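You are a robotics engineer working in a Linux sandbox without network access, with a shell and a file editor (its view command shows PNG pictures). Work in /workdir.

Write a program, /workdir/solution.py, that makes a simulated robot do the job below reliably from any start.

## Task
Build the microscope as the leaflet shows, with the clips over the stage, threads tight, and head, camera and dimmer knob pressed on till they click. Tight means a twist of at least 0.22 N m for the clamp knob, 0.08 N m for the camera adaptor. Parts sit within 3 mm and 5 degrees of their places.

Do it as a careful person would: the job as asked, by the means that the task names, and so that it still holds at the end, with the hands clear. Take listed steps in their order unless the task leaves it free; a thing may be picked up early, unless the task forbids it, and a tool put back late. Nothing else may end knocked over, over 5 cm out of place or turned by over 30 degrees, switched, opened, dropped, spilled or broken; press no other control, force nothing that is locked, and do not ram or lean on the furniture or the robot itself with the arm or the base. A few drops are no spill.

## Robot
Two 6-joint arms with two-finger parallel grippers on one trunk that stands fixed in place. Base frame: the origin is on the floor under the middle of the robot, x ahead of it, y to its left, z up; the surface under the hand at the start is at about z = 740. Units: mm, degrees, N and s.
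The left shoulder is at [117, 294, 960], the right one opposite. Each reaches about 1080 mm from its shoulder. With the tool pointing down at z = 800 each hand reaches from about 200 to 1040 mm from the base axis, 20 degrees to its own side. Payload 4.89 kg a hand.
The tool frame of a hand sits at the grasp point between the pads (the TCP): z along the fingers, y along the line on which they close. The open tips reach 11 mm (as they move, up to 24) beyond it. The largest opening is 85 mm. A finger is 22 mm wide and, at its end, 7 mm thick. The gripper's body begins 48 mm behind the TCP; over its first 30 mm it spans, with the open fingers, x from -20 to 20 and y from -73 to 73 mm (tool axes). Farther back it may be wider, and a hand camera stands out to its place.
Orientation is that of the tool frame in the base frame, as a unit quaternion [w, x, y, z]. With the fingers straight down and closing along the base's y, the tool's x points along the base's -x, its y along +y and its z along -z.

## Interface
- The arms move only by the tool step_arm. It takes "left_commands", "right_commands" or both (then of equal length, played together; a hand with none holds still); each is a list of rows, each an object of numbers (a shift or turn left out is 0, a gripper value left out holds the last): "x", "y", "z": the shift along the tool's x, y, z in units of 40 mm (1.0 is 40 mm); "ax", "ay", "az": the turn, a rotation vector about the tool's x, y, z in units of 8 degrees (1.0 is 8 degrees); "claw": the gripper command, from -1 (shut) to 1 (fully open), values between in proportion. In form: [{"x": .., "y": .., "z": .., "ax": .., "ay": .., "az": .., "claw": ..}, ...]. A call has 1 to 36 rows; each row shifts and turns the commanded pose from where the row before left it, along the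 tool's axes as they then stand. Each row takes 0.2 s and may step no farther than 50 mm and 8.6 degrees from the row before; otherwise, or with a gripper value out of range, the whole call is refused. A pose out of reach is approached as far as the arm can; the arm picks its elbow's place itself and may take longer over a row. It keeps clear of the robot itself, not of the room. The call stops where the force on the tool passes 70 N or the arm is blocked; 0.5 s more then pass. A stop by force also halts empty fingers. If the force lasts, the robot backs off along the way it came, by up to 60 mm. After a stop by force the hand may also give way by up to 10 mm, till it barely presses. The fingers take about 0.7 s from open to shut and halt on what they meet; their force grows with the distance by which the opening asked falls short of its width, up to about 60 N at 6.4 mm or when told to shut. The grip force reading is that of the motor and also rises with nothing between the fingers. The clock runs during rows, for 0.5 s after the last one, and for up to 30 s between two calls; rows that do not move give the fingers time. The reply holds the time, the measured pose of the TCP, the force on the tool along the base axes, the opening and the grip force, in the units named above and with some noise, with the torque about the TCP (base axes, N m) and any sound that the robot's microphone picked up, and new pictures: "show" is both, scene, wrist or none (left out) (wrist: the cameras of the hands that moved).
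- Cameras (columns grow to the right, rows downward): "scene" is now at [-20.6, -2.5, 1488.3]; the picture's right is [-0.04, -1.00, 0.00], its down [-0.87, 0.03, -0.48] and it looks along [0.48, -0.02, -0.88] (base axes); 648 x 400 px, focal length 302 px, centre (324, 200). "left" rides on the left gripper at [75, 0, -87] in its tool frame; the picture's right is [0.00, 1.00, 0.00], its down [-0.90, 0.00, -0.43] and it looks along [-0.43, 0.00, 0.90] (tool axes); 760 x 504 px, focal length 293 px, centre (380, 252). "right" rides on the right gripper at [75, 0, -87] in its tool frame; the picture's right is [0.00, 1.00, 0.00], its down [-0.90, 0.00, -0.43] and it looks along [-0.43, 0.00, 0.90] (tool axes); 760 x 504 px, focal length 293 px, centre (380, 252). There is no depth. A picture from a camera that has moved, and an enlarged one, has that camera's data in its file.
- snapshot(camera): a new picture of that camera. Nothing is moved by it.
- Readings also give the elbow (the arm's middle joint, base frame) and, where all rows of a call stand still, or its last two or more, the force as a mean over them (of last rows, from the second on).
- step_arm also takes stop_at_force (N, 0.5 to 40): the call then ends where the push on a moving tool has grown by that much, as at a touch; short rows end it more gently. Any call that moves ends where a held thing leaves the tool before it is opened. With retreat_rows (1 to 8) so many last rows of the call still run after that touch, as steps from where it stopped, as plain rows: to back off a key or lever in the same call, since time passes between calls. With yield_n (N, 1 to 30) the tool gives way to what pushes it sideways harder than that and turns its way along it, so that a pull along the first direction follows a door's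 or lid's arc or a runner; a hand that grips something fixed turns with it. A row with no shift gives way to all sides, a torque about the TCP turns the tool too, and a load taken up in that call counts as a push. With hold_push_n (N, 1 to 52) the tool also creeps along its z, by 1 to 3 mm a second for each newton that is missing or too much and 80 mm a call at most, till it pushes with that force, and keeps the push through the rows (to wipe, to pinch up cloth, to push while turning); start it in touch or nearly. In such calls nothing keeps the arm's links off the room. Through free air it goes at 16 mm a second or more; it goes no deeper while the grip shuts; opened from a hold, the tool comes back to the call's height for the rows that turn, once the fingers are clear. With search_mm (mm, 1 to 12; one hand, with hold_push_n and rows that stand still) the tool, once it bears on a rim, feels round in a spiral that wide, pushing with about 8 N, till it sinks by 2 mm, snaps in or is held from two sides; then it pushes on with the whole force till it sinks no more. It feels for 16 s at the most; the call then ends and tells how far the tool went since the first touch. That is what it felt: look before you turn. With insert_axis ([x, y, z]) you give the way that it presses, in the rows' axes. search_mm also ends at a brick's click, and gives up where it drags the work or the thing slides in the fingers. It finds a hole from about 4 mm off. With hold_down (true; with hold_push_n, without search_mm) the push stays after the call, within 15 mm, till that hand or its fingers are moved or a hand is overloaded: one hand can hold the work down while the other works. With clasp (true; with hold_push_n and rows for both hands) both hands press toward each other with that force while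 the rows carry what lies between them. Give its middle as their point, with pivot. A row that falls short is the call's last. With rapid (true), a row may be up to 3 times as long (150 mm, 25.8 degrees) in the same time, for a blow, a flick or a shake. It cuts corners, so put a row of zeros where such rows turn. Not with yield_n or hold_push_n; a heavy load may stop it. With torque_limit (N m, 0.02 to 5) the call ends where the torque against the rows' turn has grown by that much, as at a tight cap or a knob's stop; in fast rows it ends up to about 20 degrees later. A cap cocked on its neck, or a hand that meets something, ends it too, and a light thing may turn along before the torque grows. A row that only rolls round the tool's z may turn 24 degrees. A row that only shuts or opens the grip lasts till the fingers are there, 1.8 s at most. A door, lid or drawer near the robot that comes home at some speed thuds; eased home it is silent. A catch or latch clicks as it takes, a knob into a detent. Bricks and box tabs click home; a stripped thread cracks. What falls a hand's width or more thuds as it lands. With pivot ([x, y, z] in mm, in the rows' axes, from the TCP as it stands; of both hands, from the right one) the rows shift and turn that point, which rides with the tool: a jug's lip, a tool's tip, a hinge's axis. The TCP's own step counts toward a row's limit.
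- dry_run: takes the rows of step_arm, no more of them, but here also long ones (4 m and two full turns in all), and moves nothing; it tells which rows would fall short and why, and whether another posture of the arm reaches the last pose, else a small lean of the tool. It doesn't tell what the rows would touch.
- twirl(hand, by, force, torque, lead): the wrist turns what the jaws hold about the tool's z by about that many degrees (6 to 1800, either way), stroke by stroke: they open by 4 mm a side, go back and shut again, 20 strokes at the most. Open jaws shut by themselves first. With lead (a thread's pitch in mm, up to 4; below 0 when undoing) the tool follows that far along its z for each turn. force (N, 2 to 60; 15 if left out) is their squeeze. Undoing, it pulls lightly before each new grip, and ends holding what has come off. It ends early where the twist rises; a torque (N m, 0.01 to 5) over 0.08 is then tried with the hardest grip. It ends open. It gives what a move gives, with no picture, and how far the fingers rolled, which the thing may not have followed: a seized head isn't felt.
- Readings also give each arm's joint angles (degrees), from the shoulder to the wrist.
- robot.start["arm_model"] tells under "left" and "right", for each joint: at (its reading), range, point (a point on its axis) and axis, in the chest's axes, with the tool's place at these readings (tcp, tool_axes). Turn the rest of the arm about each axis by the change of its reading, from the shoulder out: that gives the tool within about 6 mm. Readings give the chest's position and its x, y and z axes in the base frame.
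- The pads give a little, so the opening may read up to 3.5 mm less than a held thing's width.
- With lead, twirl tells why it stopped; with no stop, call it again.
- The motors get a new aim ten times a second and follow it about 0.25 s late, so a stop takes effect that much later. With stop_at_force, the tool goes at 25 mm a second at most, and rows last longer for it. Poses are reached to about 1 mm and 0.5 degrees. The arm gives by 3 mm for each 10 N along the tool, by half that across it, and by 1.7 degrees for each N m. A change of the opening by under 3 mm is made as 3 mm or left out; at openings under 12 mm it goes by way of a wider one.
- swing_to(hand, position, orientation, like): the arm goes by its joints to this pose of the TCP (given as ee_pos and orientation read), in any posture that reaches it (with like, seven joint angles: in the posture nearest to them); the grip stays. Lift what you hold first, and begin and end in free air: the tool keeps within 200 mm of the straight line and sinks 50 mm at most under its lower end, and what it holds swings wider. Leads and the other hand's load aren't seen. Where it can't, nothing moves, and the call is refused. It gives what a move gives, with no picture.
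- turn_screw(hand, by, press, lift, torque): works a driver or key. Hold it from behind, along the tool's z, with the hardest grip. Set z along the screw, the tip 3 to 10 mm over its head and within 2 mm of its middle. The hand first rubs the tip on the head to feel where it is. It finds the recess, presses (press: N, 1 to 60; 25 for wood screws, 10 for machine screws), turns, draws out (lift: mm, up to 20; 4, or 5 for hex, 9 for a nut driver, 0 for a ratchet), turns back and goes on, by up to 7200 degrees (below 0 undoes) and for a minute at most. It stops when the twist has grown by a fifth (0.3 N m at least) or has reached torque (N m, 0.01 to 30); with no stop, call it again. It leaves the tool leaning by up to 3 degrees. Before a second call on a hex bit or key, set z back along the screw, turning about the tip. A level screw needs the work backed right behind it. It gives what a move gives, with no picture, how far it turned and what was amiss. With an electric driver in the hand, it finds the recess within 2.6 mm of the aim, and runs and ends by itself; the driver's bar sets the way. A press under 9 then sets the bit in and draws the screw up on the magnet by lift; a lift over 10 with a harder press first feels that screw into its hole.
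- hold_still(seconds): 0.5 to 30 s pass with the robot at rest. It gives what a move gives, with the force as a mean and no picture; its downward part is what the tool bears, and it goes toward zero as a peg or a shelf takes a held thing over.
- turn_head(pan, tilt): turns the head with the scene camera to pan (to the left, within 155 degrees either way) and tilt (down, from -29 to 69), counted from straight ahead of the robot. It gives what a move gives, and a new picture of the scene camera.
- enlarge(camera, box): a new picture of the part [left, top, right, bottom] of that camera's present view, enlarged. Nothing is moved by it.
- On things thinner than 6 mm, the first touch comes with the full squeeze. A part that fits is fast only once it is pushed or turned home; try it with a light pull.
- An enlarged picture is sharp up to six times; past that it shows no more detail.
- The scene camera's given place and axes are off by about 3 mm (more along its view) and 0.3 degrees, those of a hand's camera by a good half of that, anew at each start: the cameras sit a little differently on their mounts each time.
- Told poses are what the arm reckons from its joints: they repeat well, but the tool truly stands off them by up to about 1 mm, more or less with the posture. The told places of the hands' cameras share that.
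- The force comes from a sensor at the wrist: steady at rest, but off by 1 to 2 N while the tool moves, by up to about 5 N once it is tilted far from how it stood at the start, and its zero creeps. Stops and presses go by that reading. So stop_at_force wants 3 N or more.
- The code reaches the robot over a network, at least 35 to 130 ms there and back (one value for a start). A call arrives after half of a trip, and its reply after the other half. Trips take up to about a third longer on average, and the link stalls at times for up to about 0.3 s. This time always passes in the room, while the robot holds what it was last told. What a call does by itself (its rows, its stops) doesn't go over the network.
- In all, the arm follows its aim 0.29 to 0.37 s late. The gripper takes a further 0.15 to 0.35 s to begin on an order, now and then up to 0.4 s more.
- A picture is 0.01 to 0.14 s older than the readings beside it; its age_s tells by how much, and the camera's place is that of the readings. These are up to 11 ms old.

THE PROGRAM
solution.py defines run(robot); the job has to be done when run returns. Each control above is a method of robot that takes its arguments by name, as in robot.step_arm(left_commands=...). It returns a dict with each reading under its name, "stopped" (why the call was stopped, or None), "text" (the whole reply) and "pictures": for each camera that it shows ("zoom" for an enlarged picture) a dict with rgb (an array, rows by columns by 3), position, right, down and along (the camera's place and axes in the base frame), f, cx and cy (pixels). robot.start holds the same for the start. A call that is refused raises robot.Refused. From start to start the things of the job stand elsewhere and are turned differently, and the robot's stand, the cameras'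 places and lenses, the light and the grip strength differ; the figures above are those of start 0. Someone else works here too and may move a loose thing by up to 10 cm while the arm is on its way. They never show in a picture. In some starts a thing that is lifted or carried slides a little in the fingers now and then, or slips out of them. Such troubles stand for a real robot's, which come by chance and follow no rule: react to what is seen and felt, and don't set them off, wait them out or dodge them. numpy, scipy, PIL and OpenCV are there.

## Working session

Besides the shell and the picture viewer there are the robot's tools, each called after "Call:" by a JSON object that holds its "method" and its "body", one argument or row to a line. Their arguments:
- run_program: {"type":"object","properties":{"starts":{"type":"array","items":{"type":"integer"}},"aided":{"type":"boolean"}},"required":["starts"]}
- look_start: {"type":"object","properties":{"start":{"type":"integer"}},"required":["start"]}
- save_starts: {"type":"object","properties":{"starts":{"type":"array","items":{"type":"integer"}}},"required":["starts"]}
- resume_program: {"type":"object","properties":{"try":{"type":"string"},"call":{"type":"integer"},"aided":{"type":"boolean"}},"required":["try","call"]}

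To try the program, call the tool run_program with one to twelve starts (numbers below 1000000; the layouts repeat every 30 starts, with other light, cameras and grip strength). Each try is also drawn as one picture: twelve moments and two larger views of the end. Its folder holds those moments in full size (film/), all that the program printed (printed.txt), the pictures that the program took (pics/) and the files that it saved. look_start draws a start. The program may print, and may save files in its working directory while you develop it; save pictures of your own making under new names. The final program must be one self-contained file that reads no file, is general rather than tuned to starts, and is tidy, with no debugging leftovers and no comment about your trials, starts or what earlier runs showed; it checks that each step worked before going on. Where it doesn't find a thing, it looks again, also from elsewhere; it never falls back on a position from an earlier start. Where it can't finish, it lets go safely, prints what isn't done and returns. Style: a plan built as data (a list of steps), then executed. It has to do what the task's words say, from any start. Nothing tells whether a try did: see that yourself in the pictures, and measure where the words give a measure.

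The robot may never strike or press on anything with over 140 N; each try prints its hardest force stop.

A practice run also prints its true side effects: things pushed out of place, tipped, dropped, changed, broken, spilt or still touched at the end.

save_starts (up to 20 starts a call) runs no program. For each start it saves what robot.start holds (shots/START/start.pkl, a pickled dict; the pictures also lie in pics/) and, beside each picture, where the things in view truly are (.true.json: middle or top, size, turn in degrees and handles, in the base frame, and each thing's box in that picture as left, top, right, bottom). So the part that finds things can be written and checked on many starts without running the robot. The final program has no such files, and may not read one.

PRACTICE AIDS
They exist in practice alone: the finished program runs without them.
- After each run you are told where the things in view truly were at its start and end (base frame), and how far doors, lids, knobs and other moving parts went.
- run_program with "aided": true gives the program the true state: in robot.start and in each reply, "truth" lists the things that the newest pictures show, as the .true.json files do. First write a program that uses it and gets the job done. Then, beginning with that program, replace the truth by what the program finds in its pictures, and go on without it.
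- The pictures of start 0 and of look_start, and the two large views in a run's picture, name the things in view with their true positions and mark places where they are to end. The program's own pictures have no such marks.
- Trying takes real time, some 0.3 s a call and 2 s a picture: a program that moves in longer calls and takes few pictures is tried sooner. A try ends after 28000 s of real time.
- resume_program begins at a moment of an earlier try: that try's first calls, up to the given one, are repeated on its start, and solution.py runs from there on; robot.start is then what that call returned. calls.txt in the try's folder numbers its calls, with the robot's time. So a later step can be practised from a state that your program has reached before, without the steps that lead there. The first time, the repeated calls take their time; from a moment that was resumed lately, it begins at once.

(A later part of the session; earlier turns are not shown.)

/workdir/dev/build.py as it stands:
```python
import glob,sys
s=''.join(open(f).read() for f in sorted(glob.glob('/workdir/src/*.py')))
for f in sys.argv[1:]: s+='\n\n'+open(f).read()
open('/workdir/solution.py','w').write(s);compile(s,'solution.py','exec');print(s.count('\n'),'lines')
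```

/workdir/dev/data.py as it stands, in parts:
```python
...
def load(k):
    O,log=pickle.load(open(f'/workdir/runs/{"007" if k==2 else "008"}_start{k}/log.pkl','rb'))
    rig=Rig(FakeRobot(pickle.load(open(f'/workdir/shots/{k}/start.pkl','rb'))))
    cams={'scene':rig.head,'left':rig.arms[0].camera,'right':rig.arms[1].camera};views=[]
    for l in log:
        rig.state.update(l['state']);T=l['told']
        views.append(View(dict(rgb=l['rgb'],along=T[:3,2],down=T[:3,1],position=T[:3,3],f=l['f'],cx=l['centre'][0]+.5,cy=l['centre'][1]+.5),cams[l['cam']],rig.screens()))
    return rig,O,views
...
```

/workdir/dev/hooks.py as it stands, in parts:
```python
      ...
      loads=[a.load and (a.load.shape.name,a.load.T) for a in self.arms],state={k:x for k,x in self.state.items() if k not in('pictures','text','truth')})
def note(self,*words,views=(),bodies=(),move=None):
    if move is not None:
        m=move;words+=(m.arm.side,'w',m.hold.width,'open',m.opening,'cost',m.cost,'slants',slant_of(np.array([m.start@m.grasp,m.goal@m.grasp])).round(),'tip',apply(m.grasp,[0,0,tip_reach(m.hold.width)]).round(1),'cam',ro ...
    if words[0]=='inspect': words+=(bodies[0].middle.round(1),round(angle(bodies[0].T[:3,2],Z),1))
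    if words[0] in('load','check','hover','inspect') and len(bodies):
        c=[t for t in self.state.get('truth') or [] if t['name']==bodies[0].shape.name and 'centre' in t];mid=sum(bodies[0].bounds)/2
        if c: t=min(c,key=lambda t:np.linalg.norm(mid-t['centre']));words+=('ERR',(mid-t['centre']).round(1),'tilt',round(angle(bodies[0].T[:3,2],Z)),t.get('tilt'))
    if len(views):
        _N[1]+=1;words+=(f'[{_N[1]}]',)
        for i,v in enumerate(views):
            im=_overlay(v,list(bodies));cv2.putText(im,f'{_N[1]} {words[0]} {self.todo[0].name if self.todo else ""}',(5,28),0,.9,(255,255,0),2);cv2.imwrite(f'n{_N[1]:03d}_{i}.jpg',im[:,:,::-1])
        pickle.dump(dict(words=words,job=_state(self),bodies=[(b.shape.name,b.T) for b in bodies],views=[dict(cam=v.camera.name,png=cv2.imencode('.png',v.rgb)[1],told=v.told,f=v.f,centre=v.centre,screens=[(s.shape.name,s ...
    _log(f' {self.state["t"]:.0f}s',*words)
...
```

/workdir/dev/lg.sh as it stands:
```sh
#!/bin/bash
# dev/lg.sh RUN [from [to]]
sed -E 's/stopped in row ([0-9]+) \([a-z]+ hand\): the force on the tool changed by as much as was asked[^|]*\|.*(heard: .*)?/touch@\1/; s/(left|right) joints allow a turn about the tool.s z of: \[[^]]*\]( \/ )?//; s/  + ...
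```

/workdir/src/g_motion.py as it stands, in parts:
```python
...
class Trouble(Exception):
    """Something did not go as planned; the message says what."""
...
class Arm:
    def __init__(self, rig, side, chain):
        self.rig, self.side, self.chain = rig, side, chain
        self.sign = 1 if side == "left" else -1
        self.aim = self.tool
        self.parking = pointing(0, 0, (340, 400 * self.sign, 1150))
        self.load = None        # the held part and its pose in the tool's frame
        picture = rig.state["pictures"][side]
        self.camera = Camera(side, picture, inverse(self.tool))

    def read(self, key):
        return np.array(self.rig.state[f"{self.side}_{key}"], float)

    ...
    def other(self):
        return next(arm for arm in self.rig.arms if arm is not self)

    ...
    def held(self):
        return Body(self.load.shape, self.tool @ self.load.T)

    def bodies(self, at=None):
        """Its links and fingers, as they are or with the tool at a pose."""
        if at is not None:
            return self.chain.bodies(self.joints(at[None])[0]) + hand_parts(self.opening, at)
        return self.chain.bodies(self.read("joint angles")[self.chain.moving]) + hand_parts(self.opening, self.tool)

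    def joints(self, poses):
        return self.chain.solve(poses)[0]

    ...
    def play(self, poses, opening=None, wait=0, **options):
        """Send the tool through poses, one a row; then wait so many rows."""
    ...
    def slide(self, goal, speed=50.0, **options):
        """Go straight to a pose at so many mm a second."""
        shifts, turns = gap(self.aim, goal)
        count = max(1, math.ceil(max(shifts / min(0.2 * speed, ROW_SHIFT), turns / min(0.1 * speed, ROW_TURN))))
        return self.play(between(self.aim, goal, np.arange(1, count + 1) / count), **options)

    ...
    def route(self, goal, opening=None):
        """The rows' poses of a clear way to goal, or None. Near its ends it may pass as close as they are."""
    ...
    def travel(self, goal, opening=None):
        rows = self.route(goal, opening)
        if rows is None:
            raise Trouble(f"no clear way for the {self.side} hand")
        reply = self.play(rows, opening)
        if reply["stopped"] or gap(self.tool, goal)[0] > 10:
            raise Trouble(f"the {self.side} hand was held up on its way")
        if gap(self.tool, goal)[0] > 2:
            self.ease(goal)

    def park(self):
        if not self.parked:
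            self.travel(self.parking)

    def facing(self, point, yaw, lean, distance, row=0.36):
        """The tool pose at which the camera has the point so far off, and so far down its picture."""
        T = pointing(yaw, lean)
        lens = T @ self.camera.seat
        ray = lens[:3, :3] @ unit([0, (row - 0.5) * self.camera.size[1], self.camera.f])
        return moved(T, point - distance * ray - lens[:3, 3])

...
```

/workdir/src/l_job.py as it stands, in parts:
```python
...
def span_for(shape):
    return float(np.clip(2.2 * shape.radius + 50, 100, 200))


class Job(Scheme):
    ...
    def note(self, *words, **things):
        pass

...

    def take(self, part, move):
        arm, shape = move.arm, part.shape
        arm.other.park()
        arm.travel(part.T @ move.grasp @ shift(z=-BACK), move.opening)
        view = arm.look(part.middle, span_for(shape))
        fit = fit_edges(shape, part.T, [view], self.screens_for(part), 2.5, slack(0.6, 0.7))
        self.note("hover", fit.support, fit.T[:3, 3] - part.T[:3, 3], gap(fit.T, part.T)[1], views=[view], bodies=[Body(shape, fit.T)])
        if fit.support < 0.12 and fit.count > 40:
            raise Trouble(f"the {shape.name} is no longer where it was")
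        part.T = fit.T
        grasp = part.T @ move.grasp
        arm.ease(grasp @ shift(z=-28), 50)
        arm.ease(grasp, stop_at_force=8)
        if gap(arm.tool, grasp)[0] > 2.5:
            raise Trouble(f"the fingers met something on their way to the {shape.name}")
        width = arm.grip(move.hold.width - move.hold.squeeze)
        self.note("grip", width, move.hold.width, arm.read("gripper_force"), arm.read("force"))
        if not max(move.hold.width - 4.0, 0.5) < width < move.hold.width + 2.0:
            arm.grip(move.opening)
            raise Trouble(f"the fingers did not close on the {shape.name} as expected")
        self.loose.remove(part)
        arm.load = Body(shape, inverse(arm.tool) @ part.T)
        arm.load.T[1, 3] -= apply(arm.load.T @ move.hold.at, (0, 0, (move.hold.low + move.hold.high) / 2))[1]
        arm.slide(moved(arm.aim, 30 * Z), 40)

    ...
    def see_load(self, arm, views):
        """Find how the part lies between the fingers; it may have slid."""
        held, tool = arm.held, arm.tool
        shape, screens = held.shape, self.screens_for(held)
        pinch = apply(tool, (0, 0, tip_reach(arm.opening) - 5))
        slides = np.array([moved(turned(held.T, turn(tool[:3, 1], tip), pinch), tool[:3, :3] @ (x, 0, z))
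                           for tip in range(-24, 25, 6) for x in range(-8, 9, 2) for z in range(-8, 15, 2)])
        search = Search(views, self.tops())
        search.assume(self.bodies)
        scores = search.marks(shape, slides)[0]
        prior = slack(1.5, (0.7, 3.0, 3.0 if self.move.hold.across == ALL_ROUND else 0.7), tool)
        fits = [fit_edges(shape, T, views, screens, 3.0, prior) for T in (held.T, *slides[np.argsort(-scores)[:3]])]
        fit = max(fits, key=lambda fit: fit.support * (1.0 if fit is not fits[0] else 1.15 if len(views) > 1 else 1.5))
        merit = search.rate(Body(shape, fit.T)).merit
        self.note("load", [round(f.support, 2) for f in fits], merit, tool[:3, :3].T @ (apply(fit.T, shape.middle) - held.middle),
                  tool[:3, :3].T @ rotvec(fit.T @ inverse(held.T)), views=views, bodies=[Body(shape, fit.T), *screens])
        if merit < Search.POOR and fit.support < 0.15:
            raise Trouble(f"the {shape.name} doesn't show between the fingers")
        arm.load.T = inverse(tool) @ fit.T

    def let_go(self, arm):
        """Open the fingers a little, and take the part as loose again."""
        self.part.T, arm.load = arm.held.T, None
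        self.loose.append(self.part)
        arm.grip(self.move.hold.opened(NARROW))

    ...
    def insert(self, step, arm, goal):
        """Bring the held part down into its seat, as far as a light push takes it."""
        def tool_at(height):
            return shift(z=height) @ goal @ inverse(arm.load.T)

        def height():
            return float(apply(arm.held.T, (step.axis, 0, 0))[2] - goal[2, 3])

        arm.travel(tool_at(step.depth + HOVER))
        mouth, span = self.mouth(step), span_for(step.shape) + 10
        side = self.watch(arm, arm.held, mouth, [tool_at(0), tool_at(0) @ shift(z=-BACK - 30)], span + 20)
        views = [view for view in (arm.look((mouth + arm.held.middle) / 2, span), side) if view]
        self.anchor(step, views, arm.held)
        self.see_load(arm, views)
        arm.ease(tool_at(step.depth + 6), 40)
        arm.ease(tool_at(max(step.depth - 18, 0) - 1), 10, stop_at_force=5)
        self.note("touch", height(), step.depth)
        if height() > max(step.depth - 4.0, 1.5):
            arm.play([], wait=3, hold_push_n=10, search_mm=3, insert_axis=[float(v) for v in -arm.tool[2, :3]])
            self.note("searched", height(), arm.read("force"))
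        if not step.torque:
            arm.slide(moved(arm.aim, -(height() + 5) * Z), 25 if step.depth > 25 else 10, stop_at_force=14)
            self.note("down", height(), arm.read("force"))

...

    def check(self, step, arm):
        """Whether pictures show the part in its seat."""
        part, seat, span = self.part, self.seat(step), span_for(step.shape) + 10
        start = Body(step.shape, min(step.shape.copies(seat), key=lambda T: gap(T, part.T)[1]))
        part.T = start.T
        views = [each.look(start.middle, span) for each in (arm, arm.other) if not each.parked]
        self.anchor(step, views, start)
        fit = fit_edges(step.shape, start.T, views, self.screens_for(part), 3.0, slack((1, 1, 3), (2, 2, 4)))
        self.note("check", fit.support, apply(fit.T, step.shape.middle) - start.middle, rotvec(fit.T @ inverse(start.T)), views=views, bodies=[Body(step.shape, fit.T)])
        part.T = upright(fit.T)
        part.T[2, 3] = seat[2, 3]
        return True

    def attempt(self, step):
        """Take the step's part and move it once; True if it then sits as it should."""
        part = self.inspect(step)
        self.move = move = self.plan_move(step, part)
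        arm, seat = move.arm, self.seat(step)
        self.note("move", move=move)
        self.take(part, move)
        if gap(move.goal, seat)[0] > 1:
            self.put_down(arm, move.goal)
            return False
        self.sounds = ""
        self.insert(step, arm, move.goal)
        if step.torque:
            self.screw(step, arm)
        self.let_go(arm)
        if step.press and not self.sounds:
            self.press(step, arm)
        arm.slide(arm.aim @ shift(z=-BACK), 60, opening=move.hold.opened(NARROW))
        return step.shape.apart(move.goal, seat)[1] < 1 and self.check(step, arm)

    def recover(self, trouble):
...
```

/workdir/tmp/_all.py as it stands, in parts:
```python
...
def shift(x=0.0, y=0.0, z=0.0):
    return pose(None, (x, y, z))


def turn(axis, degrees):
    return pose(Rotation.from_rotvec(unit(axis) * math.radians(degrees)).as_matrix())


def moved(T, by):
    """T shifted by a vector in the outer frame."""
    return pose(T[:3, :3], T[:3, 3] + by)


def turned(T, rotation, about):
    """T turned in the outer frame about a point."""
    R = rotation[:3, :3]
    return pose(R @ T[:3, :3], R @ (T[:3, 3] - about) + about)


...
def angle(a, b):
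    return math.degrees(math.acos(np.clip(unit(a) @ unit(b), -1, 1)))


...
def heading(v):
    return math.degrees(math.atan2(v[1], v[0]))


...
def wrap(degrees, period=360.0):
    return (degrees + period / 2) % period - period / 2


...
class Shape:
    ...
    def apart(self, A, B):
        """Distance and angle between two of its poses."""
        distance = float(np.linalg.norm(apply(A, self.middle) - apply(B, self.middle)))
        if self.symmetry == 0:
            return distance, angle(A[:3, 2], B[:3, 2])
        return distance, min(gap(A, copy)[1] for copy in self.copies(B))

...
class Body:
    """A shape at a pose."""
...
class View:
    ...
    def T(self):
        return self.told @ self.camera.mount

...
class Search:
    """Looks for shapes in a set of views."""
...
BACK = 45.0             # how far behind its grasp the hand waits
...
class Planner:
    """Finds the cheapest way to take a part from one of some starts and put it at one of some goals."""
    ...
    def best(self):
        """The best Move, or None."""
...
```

```bash
cd /workdir && python - <<'E'
import re
def sub(f,a,b):
    s=open(f).read();assert s.count(a)==1,(f,a,s.count(a));open(f,'w').write(s.replace(a,b))
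g='src/g_motion.py'
sub(g,"(340, 400 * self.sign, 1150)","(340, 300 * self.sign, 1300)")
sub(g,"""        rows = self.route(goal, opening)
        if rows is None:
""","""        rows = self.route(goal, opening)
        if rows is None and self.other.make_way():
            rows = self.route(goal, opening)
        if rows is None:
""")
sub(g,"""    def facing(self""","""    def make_way(self):
        \"\"\"Park an empty hand if it can get there; whether it did.\"\"\"
        if self.parked or self.load is not None or self.route(self.parking) is None:
            return False
        self.park()
        return True

    def facing(self""")
l='src/l_job.py'
sub(l,"def take(self, part, move):","def take(self, part, move, lift=30.0):")
sub(l,"moved(arm.aim, 30 * Z), 40)","moved(arm.aim, lift * Z), 40)")
sub(l,"if merit < Search.POOR and fit.support < 0.15:","if merit < Search.POOR and fit.support < 0.15 and fit.count > 60:")
sub(l,"-(height() + 5) * Z)","-(height() + 10) * Z)")
sub(l,"""    def check(self, step, arm):
        \"\"\"Whether pictures show the part in its seat.\"\"\"
        part, seat, span = self.part, self.seat(step), span_for(step.shape) + 10
""","""    def swivel(self, step):
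        \"\"\"Turn a part in its hole till it points as it should.\"\"\"
        part, seat = self.part, self.seat(step)
        self.move = move = Planner(self, part, [part.T], [seat], 2.0, 15.0).best()
        if move is None:
            raise Trouble(f"there is no room to turn the {step.name}")
        self.note("swivel", move=move)
        arm = move.arm
        self.take(part, move, lift=2.5)
        by = wrap(heading(seat[:3, 0]) - heading(arm.held.T[:3, 0]))
        arcs = [np.array([turned(arm.aim, turn(Z, yaw), seat[:3, 3]) for yaw in np.linspace(0, way, 2 + int(abs(way) / 6))])
                for way in (by, by - math.copysign(360, by))]
        arm.play(min(arcs, key=lambda arc: np.abs(np.diff(arm.joints(arc), axis=0)).sum())[1:])
        arm.slide(moved(arm.aim, -8 * Z), 10, stop_at_force=8)
        self.let_go(arm)
        arm.slide(arm.aim @ shift(z=-BACK), 60)

    def check(self, step, seat):
        \"\"\"Whether pictures show the part in its seat.\"\"\"
        arm, part, span = self.move.arm, self.part, span_for(step.shape) + 10
""")
sub(l,"""        return step.shape.apart(move.goal, seat)[1] < 1 and self.check(step, arm)
""","""        if not self.check(step, move.goal):
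            return False
        if step.swivels and step.shape.apart(part.T, seat)[1] > 2.5:
            self.swivel(step)
            return self.check(step, seat)
        return True
""")
sub(l,"""bodies=[Body(shape, fit.T), *screens])""","""bodies=[Body(shape, fit.T), *screens], prior=held)""")
h='dev/hooks.py'
sub(h,"bodies=(),move=None):","bodies=(),move=None,prior=None):")
sub(h,"'tilt',round(angle(bodies[0].T[:3,2],Z)),t.get('tilt'))","'tilt',round(angle(bodies[0].T[:3,2],Z)),t.get('tilt'),*(['yaw',round(wrap(heading(bodies[0].T[:3,0])-t.get('yaw',t.get('turn',0))-90,bodies[0].shape.symmetry),1)] if bodies[0].shape.symmetry and bodies[0].T[2,2]>.9 else []),*(['PRIOR',(sum(prior.bounds)/2-t['centre']).round(1)] if prior else []))")
sub(h,"pickle.dump(dict(words=words,","pickle.dump(dict(words=words,truth=self.state.get('truth'),prior=prior and prior.T,")
E
python - <<'E'
import json,glob
print(json.load(open(glob.glob('/workdir/shots/0/pics/*scene.true.json')[0]))[:3] if isinstance(json.load(open(glob.glob('/workdir/shots/0/pics/*scene.true.json')[0])),list) else str(json.load(open(glob.glob('/workdir/shots/0/pics/*scene.true.json')[0])))[:900])
E
echo '{"cached":1,"only":[4,5,6,7,8,9,10,11,12,13,14,15,16,17,18,19]}' > tmp/cfg.json; python dev/build.py dev/hooks.py
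```

```text
{'time_s': 0.0, 'things': [{'name': 'stage plate', 'centre': [235.0, 138.0, 756.0], 'size': [56.0, 56.0, 12.0], 'yaw': -40.0, 'tilt': 0, 'foot_top_z': [750.0, 762.0], 'box': [254, 243, 277, 266]}, {'name': 'stage clip', 'centre': [275.0, 337.0, 752.0], 'size': [14.0, 47.0, 36.0], 'yaw': -12.0, 'tilt': 90, 'foot_top_z': [737.0, 766.0], 'box': [183, 232, 198, 251]}, {'name': 'stage clip', 'centre': [433.0, 148.0, 756.0], 'size': [14.0, 47.0, 36.0], 'yaw': -145.0, 'tilt': 90, 'foot_top_z': [747.0, 764.0], 'box': [263, 180, 276, 195]}, {'name': 'long spacer', 'centre': [256.0, 37.0, 770.0], 'size': [34.0, 34.0, 40.0], 'yaw': 83.0, 'tilt': 0, 'foot_top_z': [750.0, 790.0], 'box': [297, 233, 313, 253]}, {'name': 'short spacer', 'centre': [363.0, 282.0, 758.0], 'size': [34.0, 34.0, 16.0], 'yaw': 93.0, 'tilt': 0, 'foot_top_z': [750.0, 766.0], 'box': [207, 203, 222, 218]}, {'name': 'ring light', '
2538 lines
```

Call:
{"method": "run_program", "body": {
  "starts": [0,3,13,19],
  "aided": true
}}

```text
start 0: the program ran to its end; ended at 1174 s after 423 calls; force stops 0; side effects: none; picture: runs/012_start0/film.png
truly, at the start (base frame, mm): stage plate middle [235.0, 138.0, 756.0], turned -40.0 degrees; stage clip middle [275.0, 337.0, 752.0], turned -12.0 degrees; stage clip middle [433.0, 148.0, 756.0], turned -145.0 degrees; long spacer middle [256.0, 37.0, 770.0], turned 83.0 degrees; short spacer middle [363.0, 282.0, 758.0], turned 93.0 degrees; ring light middle [467.0, 230.0, 764.0], turned -90.0 degrees; focus arm middle [468.0, 303.0, 768.0], turned -90.0 degrees; column washer middle [215.0, 233.0, 752.0], turned -160.0 degrees; zoom body middle [335.0, 184.0, 787.0], turned -157.0 degrees; eye tube middle [253.0, -288.0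, 769.0], turned 129.0 degrees; eyepiece middle [355.0, -93.0, 768.0], turned 174.0 degrees; eye cup middle [434.0, -231.0, 759.0], turned 93.0 degrees; eye tube middle [595.0, -197.0, 769.0], turned -166.0 degrees; eyepiece middle [285.0, -202.0, 768.0], turned -143.0 degrees; eye cup middle [535.0, -272.0, 759.0], turned 157.0 degrees; dimmer knob middle [600.0, -149.0, 757.0], turned 22.0 degrees
truly, at the end (base frame, mm): stage plate middle [235.0, 138.0, 756.0], turned -40.0 degrees; stage clip middle [275.0, 338.0, 752.0], turned -13.0 degrees; stage clip middle [434.0, 148.0, 756.0], turned -145.0 degrees; long spacer middle [490.0, 26.0, 792.0], turned 90.0 degrees; short spacer middle [490.0, 26.0, 848.0], turned 90.0 degrees; ring light middle [437.0, 25.0, 826.0], turned -90.0 degrees; focus arm middle [438.0, 26.0, 874.0], turned -90.0 degrees; column washer middle [491.0, 26.0, 896.0], turned -167.0 degrees; zoom body middle [396.0, 20.0, 871.0], turned -90.0 degrees; eye tube middle [379.0, -8.0, 941.0], turned 126.0 degrees; eyepiece middle [502.0, 248.0, 763.0], turned -115.0 degrees; eye cup middle [376.0, 57.0, 947.0], turned 100.0 degrees; eye tube middle [413.0, 291.0, 764.0], turned 112.0 degrees; eyepiece middle [379.0, -8.0, 963.0], turned -140.0 degrees; eye cup middle [380.0, -2.0, 987.0], turned 167.0 degrees; dimmer knob middle [600.0, -149.0, 757.0], turned 22.0 degrees

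start 3: the program ran to its end; ended at 1137 s after 442 calls; force stops 0; side effects: ms cup1 is still touched; picture: runs/012_start3/film.png
truly, at the start (base frame, mm): stage plate middle [379.0, 60.0, 756.0], turned 166.0 degrees; stage clip middle [380.0, 264.0, 746.0], turned 40.0 degrees; stage clip middle [498.0, 191.0, 756.0], turned -179.0 degrees; long spacer middle [389.0, -19.0, 770.0], turned -119.0 degrees; short spacer middle [628.0, 41.0, 758.0], turned -72.0 degrees; ring light middle [616.0, 130.0, 764.0], turned -90.0 degrees; focus arm middle [630.0, 244.0, 768.0], turned 47.0 degrees; column washer middle [506.0, 98.0, 754.0], turned -143.0 degrees; zoom body middle [403.0, -112.0, 787.0], turned 61.0 degrees; eye tube middle [725.0, -315.0, 769.0], turned 6.0 degrees; eyepiece middle [625.0, -327.0, 768.0], turned 9.0 degrees; eye cup middle [362.0, -355.0, 756.0], turned 161.0 degrees; eye tube middle [394.0, -280.0, 769.0], turned 160.0 degrees; eyepiece middle [460.0, -437.0, 753.0], turned 15.0 degrees; eye cup middle [486.0, -216.0, 759.0], turned 149.0 degrees; dimmer knob middle [556.0, -255.0, 757.0], turned 98.0 degrees
truly, at the end (base frame, mm): stage plate middle [379.0, 60.0, 756.0], turned 166.0 degrees; stage clip middle [380.0, 264.0, 746.0], turned 40.0 degrees; stage clip middle [497.0, 192.0, 756.0], turned 180.0 degrees; long spacer middle [640.0, -75.0, 792.0], turned -89.0 degrees; short spacer middle [640.0, -75.0, 848.0], turned -90.0 degrees; ring light middle [586.0, -75.0, 826.0], turned -90.0 degrees; focus arm middle [588.0, -75.0, 874.0], turned -90.0 degrees; column washer middle [640.0, -74.0, 896.0], turned -47.0 degrees; zoom body middle [545.0, -81.0, 871.0], turned -90.0 degrees;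 eye tube middle [553.0, -223.0, 764.0], turned -173.0 degrees; eyepiece middle [575.0, 49.0, 763.0], turned 139.0 degrees; eye cup middle [362.0, -355.0, 756.0], turned 162.0 degrees; eye tube middle [526.0, 168.0, 764.0], turned 56.0 degrees; eyepiece middle [585.0, -181.0, 763.0], turned -152.0 degrees; eye cup middle [486.0, -215.0, 789.0], turned 148.0 degrees; dimmer knob middle [556.0, -255.0, 757.0], turned 98.0 degrees
^^^^^^^^^^^^^
  File "solution.py", line 2322, in insert
    arm.travel(tool_at(step.depth + HOVER))
    ~~~~~~~~~~^^^^^^^^^^^^^^^^^^^^^^^^^^^^^
  File "solution.py", line 1555, in travel
    raise Trouble(f"no clear way for the {self.side} hand")
<run_path>.Trouble: no clear way for the right hand

start 13: the program ran to its end; ended at 575 s after 205 calls; force stops 0; side effects: ms adaptor is still touched; picture: runs/012_start13/film.png
truly, at the start (base frame, mm): stage plate middle [380.0, 160.0, 756.0], turned -90.0 degrees; stage clip middle [381.0, 343.0, 753.0], turned -95.0 degrees; stage clip middle [465.0, 262.0, 756.0], turned -10.0 degrees; long spacer middle [460.0, 150.0, 770.0], turned -90.0 degrees; short spacer middle [535.0, 150.0, 758.0], turned -90.0 degrees; ring light middle [566.0, 230.0, 764.0], turned -90.0 degrees; focus arm middle [567.0, 303.0, 768.0], turned -90.0 degrees; column washer middle [461.0, 203.0, 754.0], turned 167.0 degrees; zoom body middle [445.0, -121.0, 787.0], turned -90.0 degrees; eye tube middle [367.0, -89.0, 769.0], turned -113.0 degrees; eyepiece middle [720.0, -134.0, 768.0], turned -76.0 degrees; eye cup middle [577.0, -232.0, 759.0], turned -121.0 degrees; eye tube middle [480.0, -255.0, 771.0], turned -90.0 degrees; eyepiece middle [638.0, -269.0, 768.0], turned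 -36.0 degrees; eye cup middle [360.0, -230.0, 759.0], turned -90.0 degrees; dimmer knob middle [310.0, -243.0, 752.0], turned -155.0 degrees
truly, at the end (base frame, mm): stage plate middle [380.0, 160.0, 756.0], turned -90.0 degrees; stage clip middle [381.0, 336.0, 756.0], turned -166.0 degrees; stage clip middle [465.0, 262.0, 756.0], turned -10.0 degrees; long spacer middle [593.0, 28.0, 792.0], turned -90.0 degrees; short spacer middle [593.0, 28.0, 848.0], turned -90.0 degrees; ring light middle [539.0, 29.0, 826.0], turned -90.0 degrees; focus arm middle [540.0, 29.0, 874.0], turned -90.0 degrees; column washer middle [594.0, 29.0, 896.0], turned 163.0 degrees; zoom body middle [498.0, 23.0, 871.0], turned -90.0 degrees; eye tube middle [367.0, -89.0, 769.0], turned -114.0 degrees; eyepiece middle [720.0, -134.0, 768.0], turned -76.0 degrees; eye cup middle [577.0, -232.0, 759.0], turned -121.0 degrees; eye tube middle [480.0, -255.0, 771.0], turned -90.0 degrees; eyepiece middle [638.0, -269.0, 768.0], turned -37.0 degrees; eye cup middle [360.0, -230.0, 759.0], turned -90.0 degrees; dimmer knob middle [309.0, -243.0, 752.0], turned -157.0 degrees
, line 2307, in put_down
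    arm.travel(shift(z=HOVER) @ goal @ inverse(arm.load.T))
    ~~~~~~~~~~^^^^^^^^^^^^^^^^^^^^^^^^^^^^^^^^^^^^^^^^^^^^^
  File "solution.py", line 1555, in travel
    raise Trouble(f"no clear way for the {self.side} hand")
<run_path>.Trouble: no clear way for the right hand

start 19: the program ran to its end; ended at 1341 s after 557 calls; force stops 0; side effects: none; picture: runs/012_start19/film.png
truly, at the start (base frame, mm): stage plate middle [358.0, 174.0, 756.0], turned 64.0 degrees; stage clip middle [308.0, 328.0, 756.0], turned -167.0 degrees; stage clip middle [280.0, 59.0, 753.0], turned -43.0 degrees; long spacer middle [403.0, 308.0, 770.0], turned 95.0 degrees; short spacer middle [283.0, 250.0, 758.0], turned -31.0 degrees; ring light middle [490.0, 162.0, 764.0], turned -90.0 degrees; focus arm middle [528.0, 323.0, 768.0], turned 81.0 degrees; column washer middle [401.0, 254.0, 754.0], turned -161.0 degrees; zoom body middle [395.0, -121.0, 787.0], turned -90.0 degrees; eye tube middle [470.0, -149.0, 769.0], turned -19.0 degrees; eyepiece middle [296.0, -266.0, 768.0], turned -71.0 degrees; eye cup middle [263.0, -216.0, 756.0], turned -92.0 degrees; eye tube middle [636.0, -270.0, 769.0], turned -152.0 degrees; eyepiece middle [397.0, -374.0, 753.0], turned -47.0 degrees; eye cup middle [476.0, -93.0, 759.0], turned 62.0 degrees; dimmer knob middle [336.0, -102.0, 757.0], turned -132.0 degrees
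truly, at the end (base frame, mm): stage plate middle [358.0, 174.0, 756.0], turned 64.0 degrees; stage clip middle [307.0, 328.0, 756.0], turned -167.0 degrees; stage clip middle [261.0, 61.0, 752.0], turned 17.0 degrees; long spacer middle [540.0, 25.0, 792.0], turned 90.0 degrees; short spacer middle [540.0, 25.0, 848.0], turned 0.0 degrees; ring light middle [486.0, 25.0, 826.0], turned -90.0 degrees; focus arm middle [488.0, 25.0, 874.0], turned -90.0 degrees; zoom body middle [445.0, 20.0, 871.0], turned -90.0 degrees; eye tube middle [460.0, 251.0, 764.0], turned 109.0 degrees; eyepiece middle [384.0, 299.0, 763.0], turned 30.0 degrees; eye cup middle [263.0, -212.0, 756.0], turned -90.0 degrees; eye tube middle [275.0, 4.0, 769.0], turned -41.0 degrees; eyepiece middle [421.0, -220.0, 776.0], turned -119.0 degrees; eye cup middle [408.0, 60.0, 781.0], turned 85.0 degrees; dimmer knob middle [336.0, -102.0, 757.0], turned -132.0 degrees; clamp knob middle [540.0, 25.0, 910.0], turned 113.0 degrees
te["t"]:.0f} real {time.time()-_T0:.0f}');return _do(self,step)
                                                                                                       ~~~^^^^^^^^^^^
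  File "solution.py", line 2436, in do
    raise Trouble("it would not go in")
<run_path>.Trouble: it would not go in
```

```bash
cd /workdir && W=330 dev/lg.sh 012_start0 | grep -v ' anchor ' | sed -n 1,200p
```

```text
== 4 long spacer call 5 t 9 real 6
 16s inspect True [255.7 36.5 770.2] 0.10 ERR [-0.3 -0.5 0.2] tilt 0 0 yaw 0.50 [1]
 16s move left w 34 open 48.00 cost 7.48 slants [30. 30.] tip [ 0. 0. 20.] cam -180 to [490. 25. 771.] 0
 21s hover 0.52 [-0.05 -0.1 -0.54] 0.28 ERR [-0.4 -0.6 -0.3] tilt 0 0 yaw 0.30 [2]
 27s grip 33.90 34 58.7 [-0.7 0.7 0.8]
 37s load [0.53, 0.34, 0.54, 0.29] 0.75 [ 0.66 0.51 -0.86] [-0.09 0.19 -0.03] ERR [-0.7 -0. 0.2] tilt 0 0 yaw -0.00 PRIOR [-0.6 -0.5 -0.9] [3]
 42s touch 100.27 120
 48s down 2.17 [-0.8 1.1 2.6]
 51s check 0.50 [ 0.44 -0.07 2.35] [ 0. -1.65 -0.24] ERR [-0. 0.2 1.2] tilt 2 0 yaw -0.10 [4]
== 5 ring light call 26 t 51 real 66
 62s inspect True [466.3 229.4 764.3] 0.50 ERR [-0.7 -0.7 -0. ] tilt 0 0 yaw 0.10 [5]
 62s move left w 22 open 36.00 cost 6.67 slants [15. 15.] tip [61. -0. 3.] cam 0 to [395. 25. 811.] 0
 70s hover 0.40 [ 0.25 -0.09 -0.98] 0.58 ERR [-0.6 -0.8 -0.3] tilt 0 0 yaw 0.30 [6]
 76s grip 21.90 22 58.6 [ 1. -0.4 0.3]
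 85s load [0.48, 0.35, 0.47, 0.31] 0.57 [ 1.33 -0.61 -1.36] [ 0.12 0.51 -0.2 ] ERR [-0.1 -0.3 1.5] tilt 1 0 yaw 0.50 PRIOR [-1.2 -0.7 -0.2] [7]
 91s touch 63.53 80
 94s down 2.71 [-0.1 -0.7 1.9]
 98s check 0.63 [-0.17 -0.12 0.42] [ 0.04 -0.9 -0.06] ERR [-0.8 -0.1 0.3] tilt 1 1 yaw 0.10 [8]
== 6 short spacer call 48 t 98 real 133
 109s inspect True [362.7 282. 757.2] 1.10 ERR [-0.3 -0. -0.8] tilt 1 0 yaw -0.10 [9]
 109s move left w 34 open 40.00 cost 10.33 slants [29. 30.] tip [ 9. -0. 7.3] cam -180 to [490. 25. 839.] 0
 116s hover 0.48 [-0.27 -0.18 -0.17] 0.37 ERR [-0.6 -0.2 -1. ] tilt 1 0 yaw 0.00 [10]
 121s grip 33.90 34 58.4 [-0.8 0.3 1. ]
 132s load [0.42, 0.43, 0.34, 0.42] 0.65 [ 0.03 0.73 -1.04] [ 0.13 -0.2 0.37] ERR [ 0.2 0.1 -0.3] tilt 0 0 yaw -0.10 PRIOR [-0.3 -0.7 -1.3] [11]
 137s touch 33.62 52
 140s down 0.93 [-1.1 0. 1.9]
 143s check 0.42 [ 0.05 -0.01 3.06] [-0.48 -0.37 -0.43] ERR [-0.4 0.3 1.9] tilt 1 1 yaw -0.30 [12]
== 7 focus arm call 70 t 143 real 191
 157s inspect True [466.9 302.4 767.8] 0.40 ERR [-1.1 -0.6 -0.2] tilt 0 0 yaw -0.00 [13]
 157s move left w 28 open 42.00 cost 3.64 slants [0. 0.] tip [52. 0. 3.] cam -180 to [395. 25. 855.] 0
 161s hover 0.57 [0.25 0.39 0.06] 0.45 ERR [-0.8 -0.5 -0.5] tilt 0 0 yaw -0.20 [14]
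 167s grip 27.90 28 59.2 [ 0.4 -0.2 0.3]
 177s load [0.48, 0.35, 0.49, 0.21] 0.32 [-0.15 -0.57 0.3 ] [ 0.13 -0.52 -0.16] ERR [ 0.4 -0.5 -0.9] tilt 0 0 yaw -0.10 PRIOR [ 0.2 -0.1 -0.8] [15]
 181s touch 32.32 36
 # 90 step_arm 10 3 | the left tool went since the first touch: [0.0, 0.6, -0.7]
 204s searched 0.91 [11.8 -7.8 4.7]
 206s down 0.99 [ 0.4 -0.2 1.2]
 209s check 0.48 [ 0.48 -0.41 0.64] [-0.59 -1.09 0.23] ERR [-0.4 -0.9 0.5] tilt 1 1 yaw 0.40 [16]
== 8 column washer call 95 t 209 real 360
 221s inspect True [214.3 232.5 750.9] 31.40 ERR [-0.7 -0.5 -1.1] tilt 31 31 [17]
 221s move right w 31.80 open 45.80 cost 12.35 slants [ 1. 30.] tip [-9. 0.4 4.6] cam -3 to [490. 25. 891.] 0
 235s hover 0.61 [-0.26 1.52 0.11] 0.25 ERR [-1. 1. -1.] tilt 32 31 [18]
 240s grip 30.90 31.80 58.0 [-0.7 -0.6 0.5]
 255s load [0.53, 0.53, 0.31, 0.53] 0.48 [ 0.15 1.06 -0.78] [ 0.03 0.28 -0.24] ERR [-0.2 -1. 0.6] tilt 0 0 PRIOR [-0.6 0.1 -0. ] [19]
 260s touch 3.06 20
 262s down 2.66 [-1.8 -0.1 1.1]
 265s check 0.38 [0.26 0.67 2.05] [ 0.03 -1.25 0.24] ERR [-0.2 -1.1 0.9] tilt 1 1 [20]
== 9 clamp knob call 120 t 265 real 425
 278s inspect True [349.8 335.9 760. ] 2.90 [21]
 278s move right w 33.70 open 47.70 cost 5.08 slants [3. 0.] tip [0. 0. 4.] cam -123 to [490. 25. 899.] 0
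 288s hover 0.31 [-0.96 1.05 0.1 ] 0.23 [22]
 293s grip 33.60 33.70 58.5 [ 0. -1.1 0.1]
 302s load [0.6, 0.24, 0.25, 0.19] 0.51 [-0.22 1.34 0.22] [-0.24 3.28 0.21] [23]
 306s touch 8.83 12
 # 140 step_arm 10 3 | the right tool went since the first touch: [-0.1, -0.1, 0.0] / stopped in row 3 (right hand): it sank and bears again, or is held from two sides; the commanded pose is now the measured one
 313s searched 8.83 [ 0.3 -0.8 1.8]
 # 141 twirl right 1080 25 0.33 1.25 | fingers rolled: 900.0 / strokes: 6
 374s twirl 933.00
 # 142 twirl right 1080 25 0.33 1.25 | fingers rolled: 900.0 / strokes: 6
 445s twirl 931.30
 # 143 twirl right 1080 25 0.33 1.25 | fingers rolled: 404.0 / strokes: 5 / stopped: the twist at the wrist rose to the torque asked for
 500s twirl 930.90
 503s check 0.34 [-0.32 0.71 2.35] [-1.35 -0.58 0.21] [24]
== 10 zoom body call 147 t 503 real 945
 514s inspect True [334.7 183.1 786.4] 0.30 ERR [ 1.9 1.2 -0.6] tilt 0 0 yaw -0.10 [25]
 514s move right w 54 open 68.00 cost 4.20 slants [0. 0.] tip [ 0. 0. 53.] cam 90 to [395. 24. 835.] 0
 527s hover 0.44 [-0.34 1.2 0.41] 0.48 ERR [ 1.4 2.9 -0.1] tilt 1 0 yaw -0.00 [26]
 532s grip 54.00 54 58.5 [-0.9 -1.2 3. ]
 548s load [0.41, 0.27, 0.27, 0.42] 0.28 [-0.64 -0.68 -0.05] [-0.28 -0.14 0.04] ERR [-0.4 -0.7 -0.3] tilt 1 1 yaw 0.50 PRIOR [ 0.4 -0.1 -0.3] [27]
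 554s touch 10.71 29
 556s down -1.59 [ 0.2 0. -1.6]
 559s check 0.47 [ 0.11 0.44 -1.27] [ 0.76 -0.42 -0.05] ERR [-0.6 -1. -0.2] tilt 1 0 yaw 0.40 [28]
== 11 head call 173 t 559 real 1005
 569s inspect True [ 507.8 -139.6 779.2] 0.10 [29]
 569s move right w 40 open 54.00 cost 3.00 slants [0. 0.] tip [15. 0. 21.] cam -180 to [396. 25. 899.] 0
 573s hover 0.59 [ 0.15 0.23 -0.82] 0.53 [30]
 578s grip 39.90 40 58.8 [-0.4 -0.8 0.7]
 590s load [0.38, 0.38, 0.37, 0.38] 0.34 [0.12 0.7 0.04] [ 0.01 -0.08 -0.21] [31]
 594s touch 9.86 10
 # 191 step_arm 10 3 | the right tool went since the first touch: [4.7, 0.7, -10.8] / stopped in row 3 (right hand): it sank and bears again, or is held from two sides; the commanded pose is now the measured one
 602s searched -0.98 [-0.2 -0.8 0.1]
 603s down -0.98 [ 0.2 -0.6 -0.9]
 # 196 step_arm 40 | heard: snap
 614s pressed -1.26 snap
 617s check 0.15 [ 0.8 0.12 -0.07] [ 2.56 -1.69 2.54] [32]
== 12 camera adaptor call 200 t 617 real 1096
 632s inspect True [ 612.2 -256.2 763.8] 90.10 [33]
 632s move right w 28 open 42.00 cost 13.27 slants [45. 45.] tip [-2.6 -3.7 11. ] cam 115 to [ 270. -110. 749.] 0
 639s hover 0.37 [-0.59 0.52 -0.3 ] 0.04 [34]
 644s grip 27.60 28 58.2 [ 0.4 -0.3 0.5]
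 653s load [0.63, 0.48, 0.62, 0.29] 0.24 [-0.67 -0.66 -0.88] [ 0.03 -0.22 -0.37] [35]
 665s inspect True [ 269.4 -108.7 766.4] 0.60 [36]
 665s move left w 28 open 42.00 cost 4.10 slants [1. 0.] tip [0. 0. 7.] cam 81 to [413. 27. 939.] 0
 678s hover 0.62 [ 0.03 -1.15 0.1 ] 0.19 [37]
 684s grip 27.60 28 58.1 [0.3 0. 0.6]
 692s load [0.66, 0.66, 0.15, 0.09] 0.47 [ 0.23 -3.1 0.7 ] [-0.05 -0.37 0.01] [38]
 697s touch 4.75 8.50
 # 240 step_arm 10 3 | the left tool went since the first touch: [4.1, -1.6, -4.2] / stopped in row 3 (left hand): it sank and bears again, or is held from two sides; the commanded pose is now the measured one
 709s searched 0.45 [-1.6 -0.2 1.9]
 # 241 twirl left 1080 25 0.12 1.25 | fingers rolled: 990.0 / strokes: 7
 778s twirl 971.70
 # 242 twirl left 1080 25 0.12 1.25 | fingers rolled: 83.0 / strokes: 3 / stopped: the twist at the wrist rose to the torque asked for
 804s twirl 971.90
 808s check 0.58 [ 0.65 -2.01 -1.28] [ 0.51 0.37 -0.51] [39]
== 13 camera call 246 t 808 real 1455
 819s inspect True [411.3 -88.4 767.6] 0.30 [40]
 819s move right w 36 open 50.00 cost 3.65 slants [0. 0.] tip [ 0. 0. 17.] cam -102 to [413. 25. 963.] 0
 823s hover 0.54 [ 0. 0.13 -0.39] 0.22 [41]
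 828s grip 36.00 36 58.7 [-0.1 -1.7 -0.2]
 836s load [0.68, 0.21, 0.26, 0.16] 0.82 [ 0.21 3.73 -0.01] [-0.17 0.34 0.22] [42]
 840s touch -0.62 10
 # 264 step_arm 14 | heard: snap
 842s down -1.93 [-1.1 -0.6 -0.2]
 845s check 0.57 [ 2.65 0.82 -1.53] [-0.34 -0.09 -0.02] [43]
== 14 left eye tube call 268 t 845 real 1498
 856s inspect True [ 594.5 -196.3 769.1] 0.10 ERR [-0.5 0.7 0.1] tilt 0 0 [44]
 856s move right w 28 open 42.00 cost 3.66 slants [0. 0.] tip [ 0. 0. 21.] cam 126 to [374. 59. 923.] 0
 859s hover 0.56 [-0.05 0.3 -0.56] 0.21 ERR [-0.4 1. -0.4] tilt 0 0 [45]
 864s grip 27.60 28 58.2 [-1.3 -0.4 0.4]
 875s load [0.64, 0.65, 0.57, 0.61] 0.54 [-1.26 -0.07 0.38] [-0.05 0.02 -0.04] ERR [ 0.1 0.1 -0.6] tilt 0 1 PRIOR [-0.6 1.2 -0.2] [46]
 880s touch 13.93 16
 # 287 step_arm 10 3 | the right tool went since the first touch: [0.5, -2.9, -0.2]
 897s searched 13.74 [2.8 1.2 9.2]
 898s down 13.63 [0.2 0.2 2. ]
 902s check 0.11 [-0.06 -1.13 -2.59] [ 0.55 0.04 -0.07] ERR [ 0.5 3.2 -17.2] tilt 1 0 [47]
== 15 right eye tube call 292 t 902 real 1612
 915s inspect True [ 252.4 -288.2 767.8] 0.40 ERR [-0.7 -0.2 -1.1] tilt 0 0 [48]
 915s move left w 28 open 42.00 cost 4.67 slants [0. 0.] tip [ 0. 0. 21.] cam 32 to [377. -9. 923.] 0
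 925s hover 0.65 [ 0.13 -0.39 -0.01] 0.06 ERR [-0.5 -0.6 -1.2] tilt 0 0 [49]
 931s grip 27.90 28 58.3 [0.7 0.1 0.7]
 945s load [0.65, 0.25, 0.35, 0.3] 0.66 [-1.49 -1.51 -2.34] [-0.43 0.05 -0.04] ERR [-2.4 0.2 0.2] tilt 1 1 PRIOR [-0.3 -0.3 -2.2] [50]
 951s touch 0.35 16
 952s down -0.55 [-0.3 0.3 1.7]
 956s check 0.64 [ 0.17 -0.05 -2.12] [ 0.05 -0.37 0.06] ERR [-1.9 -0.6 -0.8] tilt 0 0 [51]
== 16 left eyepiece call 318 t 956 real 1671
 975s inspect True [354.6 -92.4 767.7] 0.60 ERR [-0.4 0.6 -0.3] tilt 1 0 [52]
 975s move right w 26 open 40.00 cost 4.01 slants [1. 0.] tip [ 0. 0. 20.] cam -59 to [374. 58. 946.] 0
 981s hover 0.50 [-0.02 0.01 -0.03] 0.14 ERR [-0.4 0.7 -0.3] tilt 1 0 [53]
 987s grip 25.50 26 58.3 [-0.7 -0.7 -0.3]
 996s load [0.61, 0.23, 0.26, 0.43] 0.57 [-0.28 -1.34 0.12] [ 0.79 -0.02 0.08] ERR [ 0.4 1.9 -1. ] tilt 1 1 PRIOR [-0.6 1. -0.9] [54]
 1000s touch 13.44 15
 # 337 step_arm 10 3 | the right tool went since the first touch: [2.7, -0.7, -0.2]
 1018s searched 12.93 [-0.7 -0.1 5.3]
 1019s down 12.93 [-1.1 -0.3 1.5]
 # 340 step_arm | heard: thud, thud
 1022s check 0.02 [-0.27 0.25 1.18] [ 0.14 0.17 -0.02] ERR [-112.7 -154.3 203.1] tilt 0 90 [55]
== 17 right eyepiece call 342 t 1022 real 1842
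 1034s inspect True [ 284.8 -201.3 768.3] 0.40 ERR [-0.2 0.7 0.4] tilt 0 0 [56]
 1034s move right w 26 open 40.00 cost 5.05 slants [15. 15.] tip [ 0.1 -1.5 20.3] cam -145 to [377. -9. 946.] 0
 1040s hover 0.66 [-0.26 -0.07 -0.39] 0.36 ERR [-0.6 0.6 -0. ] tilt 0 0 [57]
 1046s grip 26.10 26 58.5 [-0.8 -1.6 0. ]
 1059s load [0.49, 0.48, 0.48, 0.46] 0.27 [1.33 1.02 0.68] [-0.04 -0. -0.13] ERR [-1.8 0.1 -0.4] tilt 0 0 PRIOR [-0.1 0.1 -0.1] [58]
 1065s touch -1.22 15
 1066s down -2.03 [-1.2 -0.9 1.4]
 1070s check 0.60 [ 0.59 -0.03 -2.21] [0.24 0.06 1.66] ERR [-2.1 -0.6 -0.3] tilt 0 0 [59]
== 18 left eye cup call 365 t 1070 real 1904
 1084s inspect True [ 433.4 -230.4 758.3] 0.10 ERR [-0.6 0.6 -0.7] tilt 0 0 [60]
 1084s move right w 35 open 49.00 cost 4.89 slants [0. 0.] tip [0. 0. 6.1] cam -2 to [373. 59. 973.] 0
 1089s hover 0.55 [ 0.05 -0.1 -0.16] 0.11 ERR [-0.5 0.5 -0.9] tilt 0 0 [61]
 1094s grip 32.10 35 2.7 [-0.8 -0.9 0.5]
 1102s load [0.3, 0.29, 0.31, 0.27] 0.13 [-1.05 -1.52 0.37] [-0.17 -0.52 -0.04] ERR [-1.8 1.5 -0.6] tilt 1 0 PRIOR [-0.9 -0. -0.3] [62]
 1107s touch -1.01 10
 1109s down -9.81 [-0.2 -1.1 -0.1]
 1112s check 0.06 [ 0.19 -0.03 1.39] [ 0.29 0.66 -0.01] ERR [-2.6 1.7 36.8] tilt 1 0 [63]
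== 19 right eye cup call 387 t 1112 real 1955
 1123s inspect True [ 534.7 -271.5 758.9] 0.40 ERR [-0.3 0.5 -0.1] tilt 0 0 [64]
 1123s move right w 35 open 49.00 cost 4.74 slants [0. 0.] tip [0. 0. 6.1] cam -118 to [378. -9. 973.] 0
 1126s hover 0.52 [-0.26 0.02 -0.42] 0.17 ERR [-0.5 0.5 -0.5] tilt 0 0 [65]
 1130s grip 30.30 35 5.5 [-1.5 -0.7 1.1]
 1133s TROUBLE the fingers did not close on the eye cup as expected
 1140s inspect True [ 533.3 -270.9 759.1] 0.20 ERR [-0.7 0.1 0.1] tilt 0 0 [66]
 1140s move right w 35 open 49.00 cost 4.73 slants [0. 0.] tip [0. 0. 6.1] cam 78 to [378. -9. 973.] 0
 1143s hover 0.54 [ 0.2 -0.26 -0.31] 0.09 ERR [-0.5 -0.2 -0.2] tilt 0 0 [67]
 1148s grip 31.50 35 2.7 [-0.4 -0.2 0.5]
 1157s load [0.27, 0.31, 0.4, 0.39] 0.16 [-8.5 -1.75 7.87] [ 0.09 -6.92 0.12] ERR [-2.9 -7.4 -8.3] tilt 7 1 PRIOR [ 0.4 0.2 -0.5] [68]
 1161s touch -0.57 10
 # 416 step_arm 14 | stopped in row 5 (right hand): the held thing left the tool; the commanded pose is now the measured one
 1163s down -7.57 [ 0. -1. 0.6]
 1166s check 0.11 [ 0.35 -0.52 -0.15] [ 0.35 -0.02 -0.03] ERR [-1.8 -7.1 -4.7] tilt 0 26 [69]
end real 2041
```

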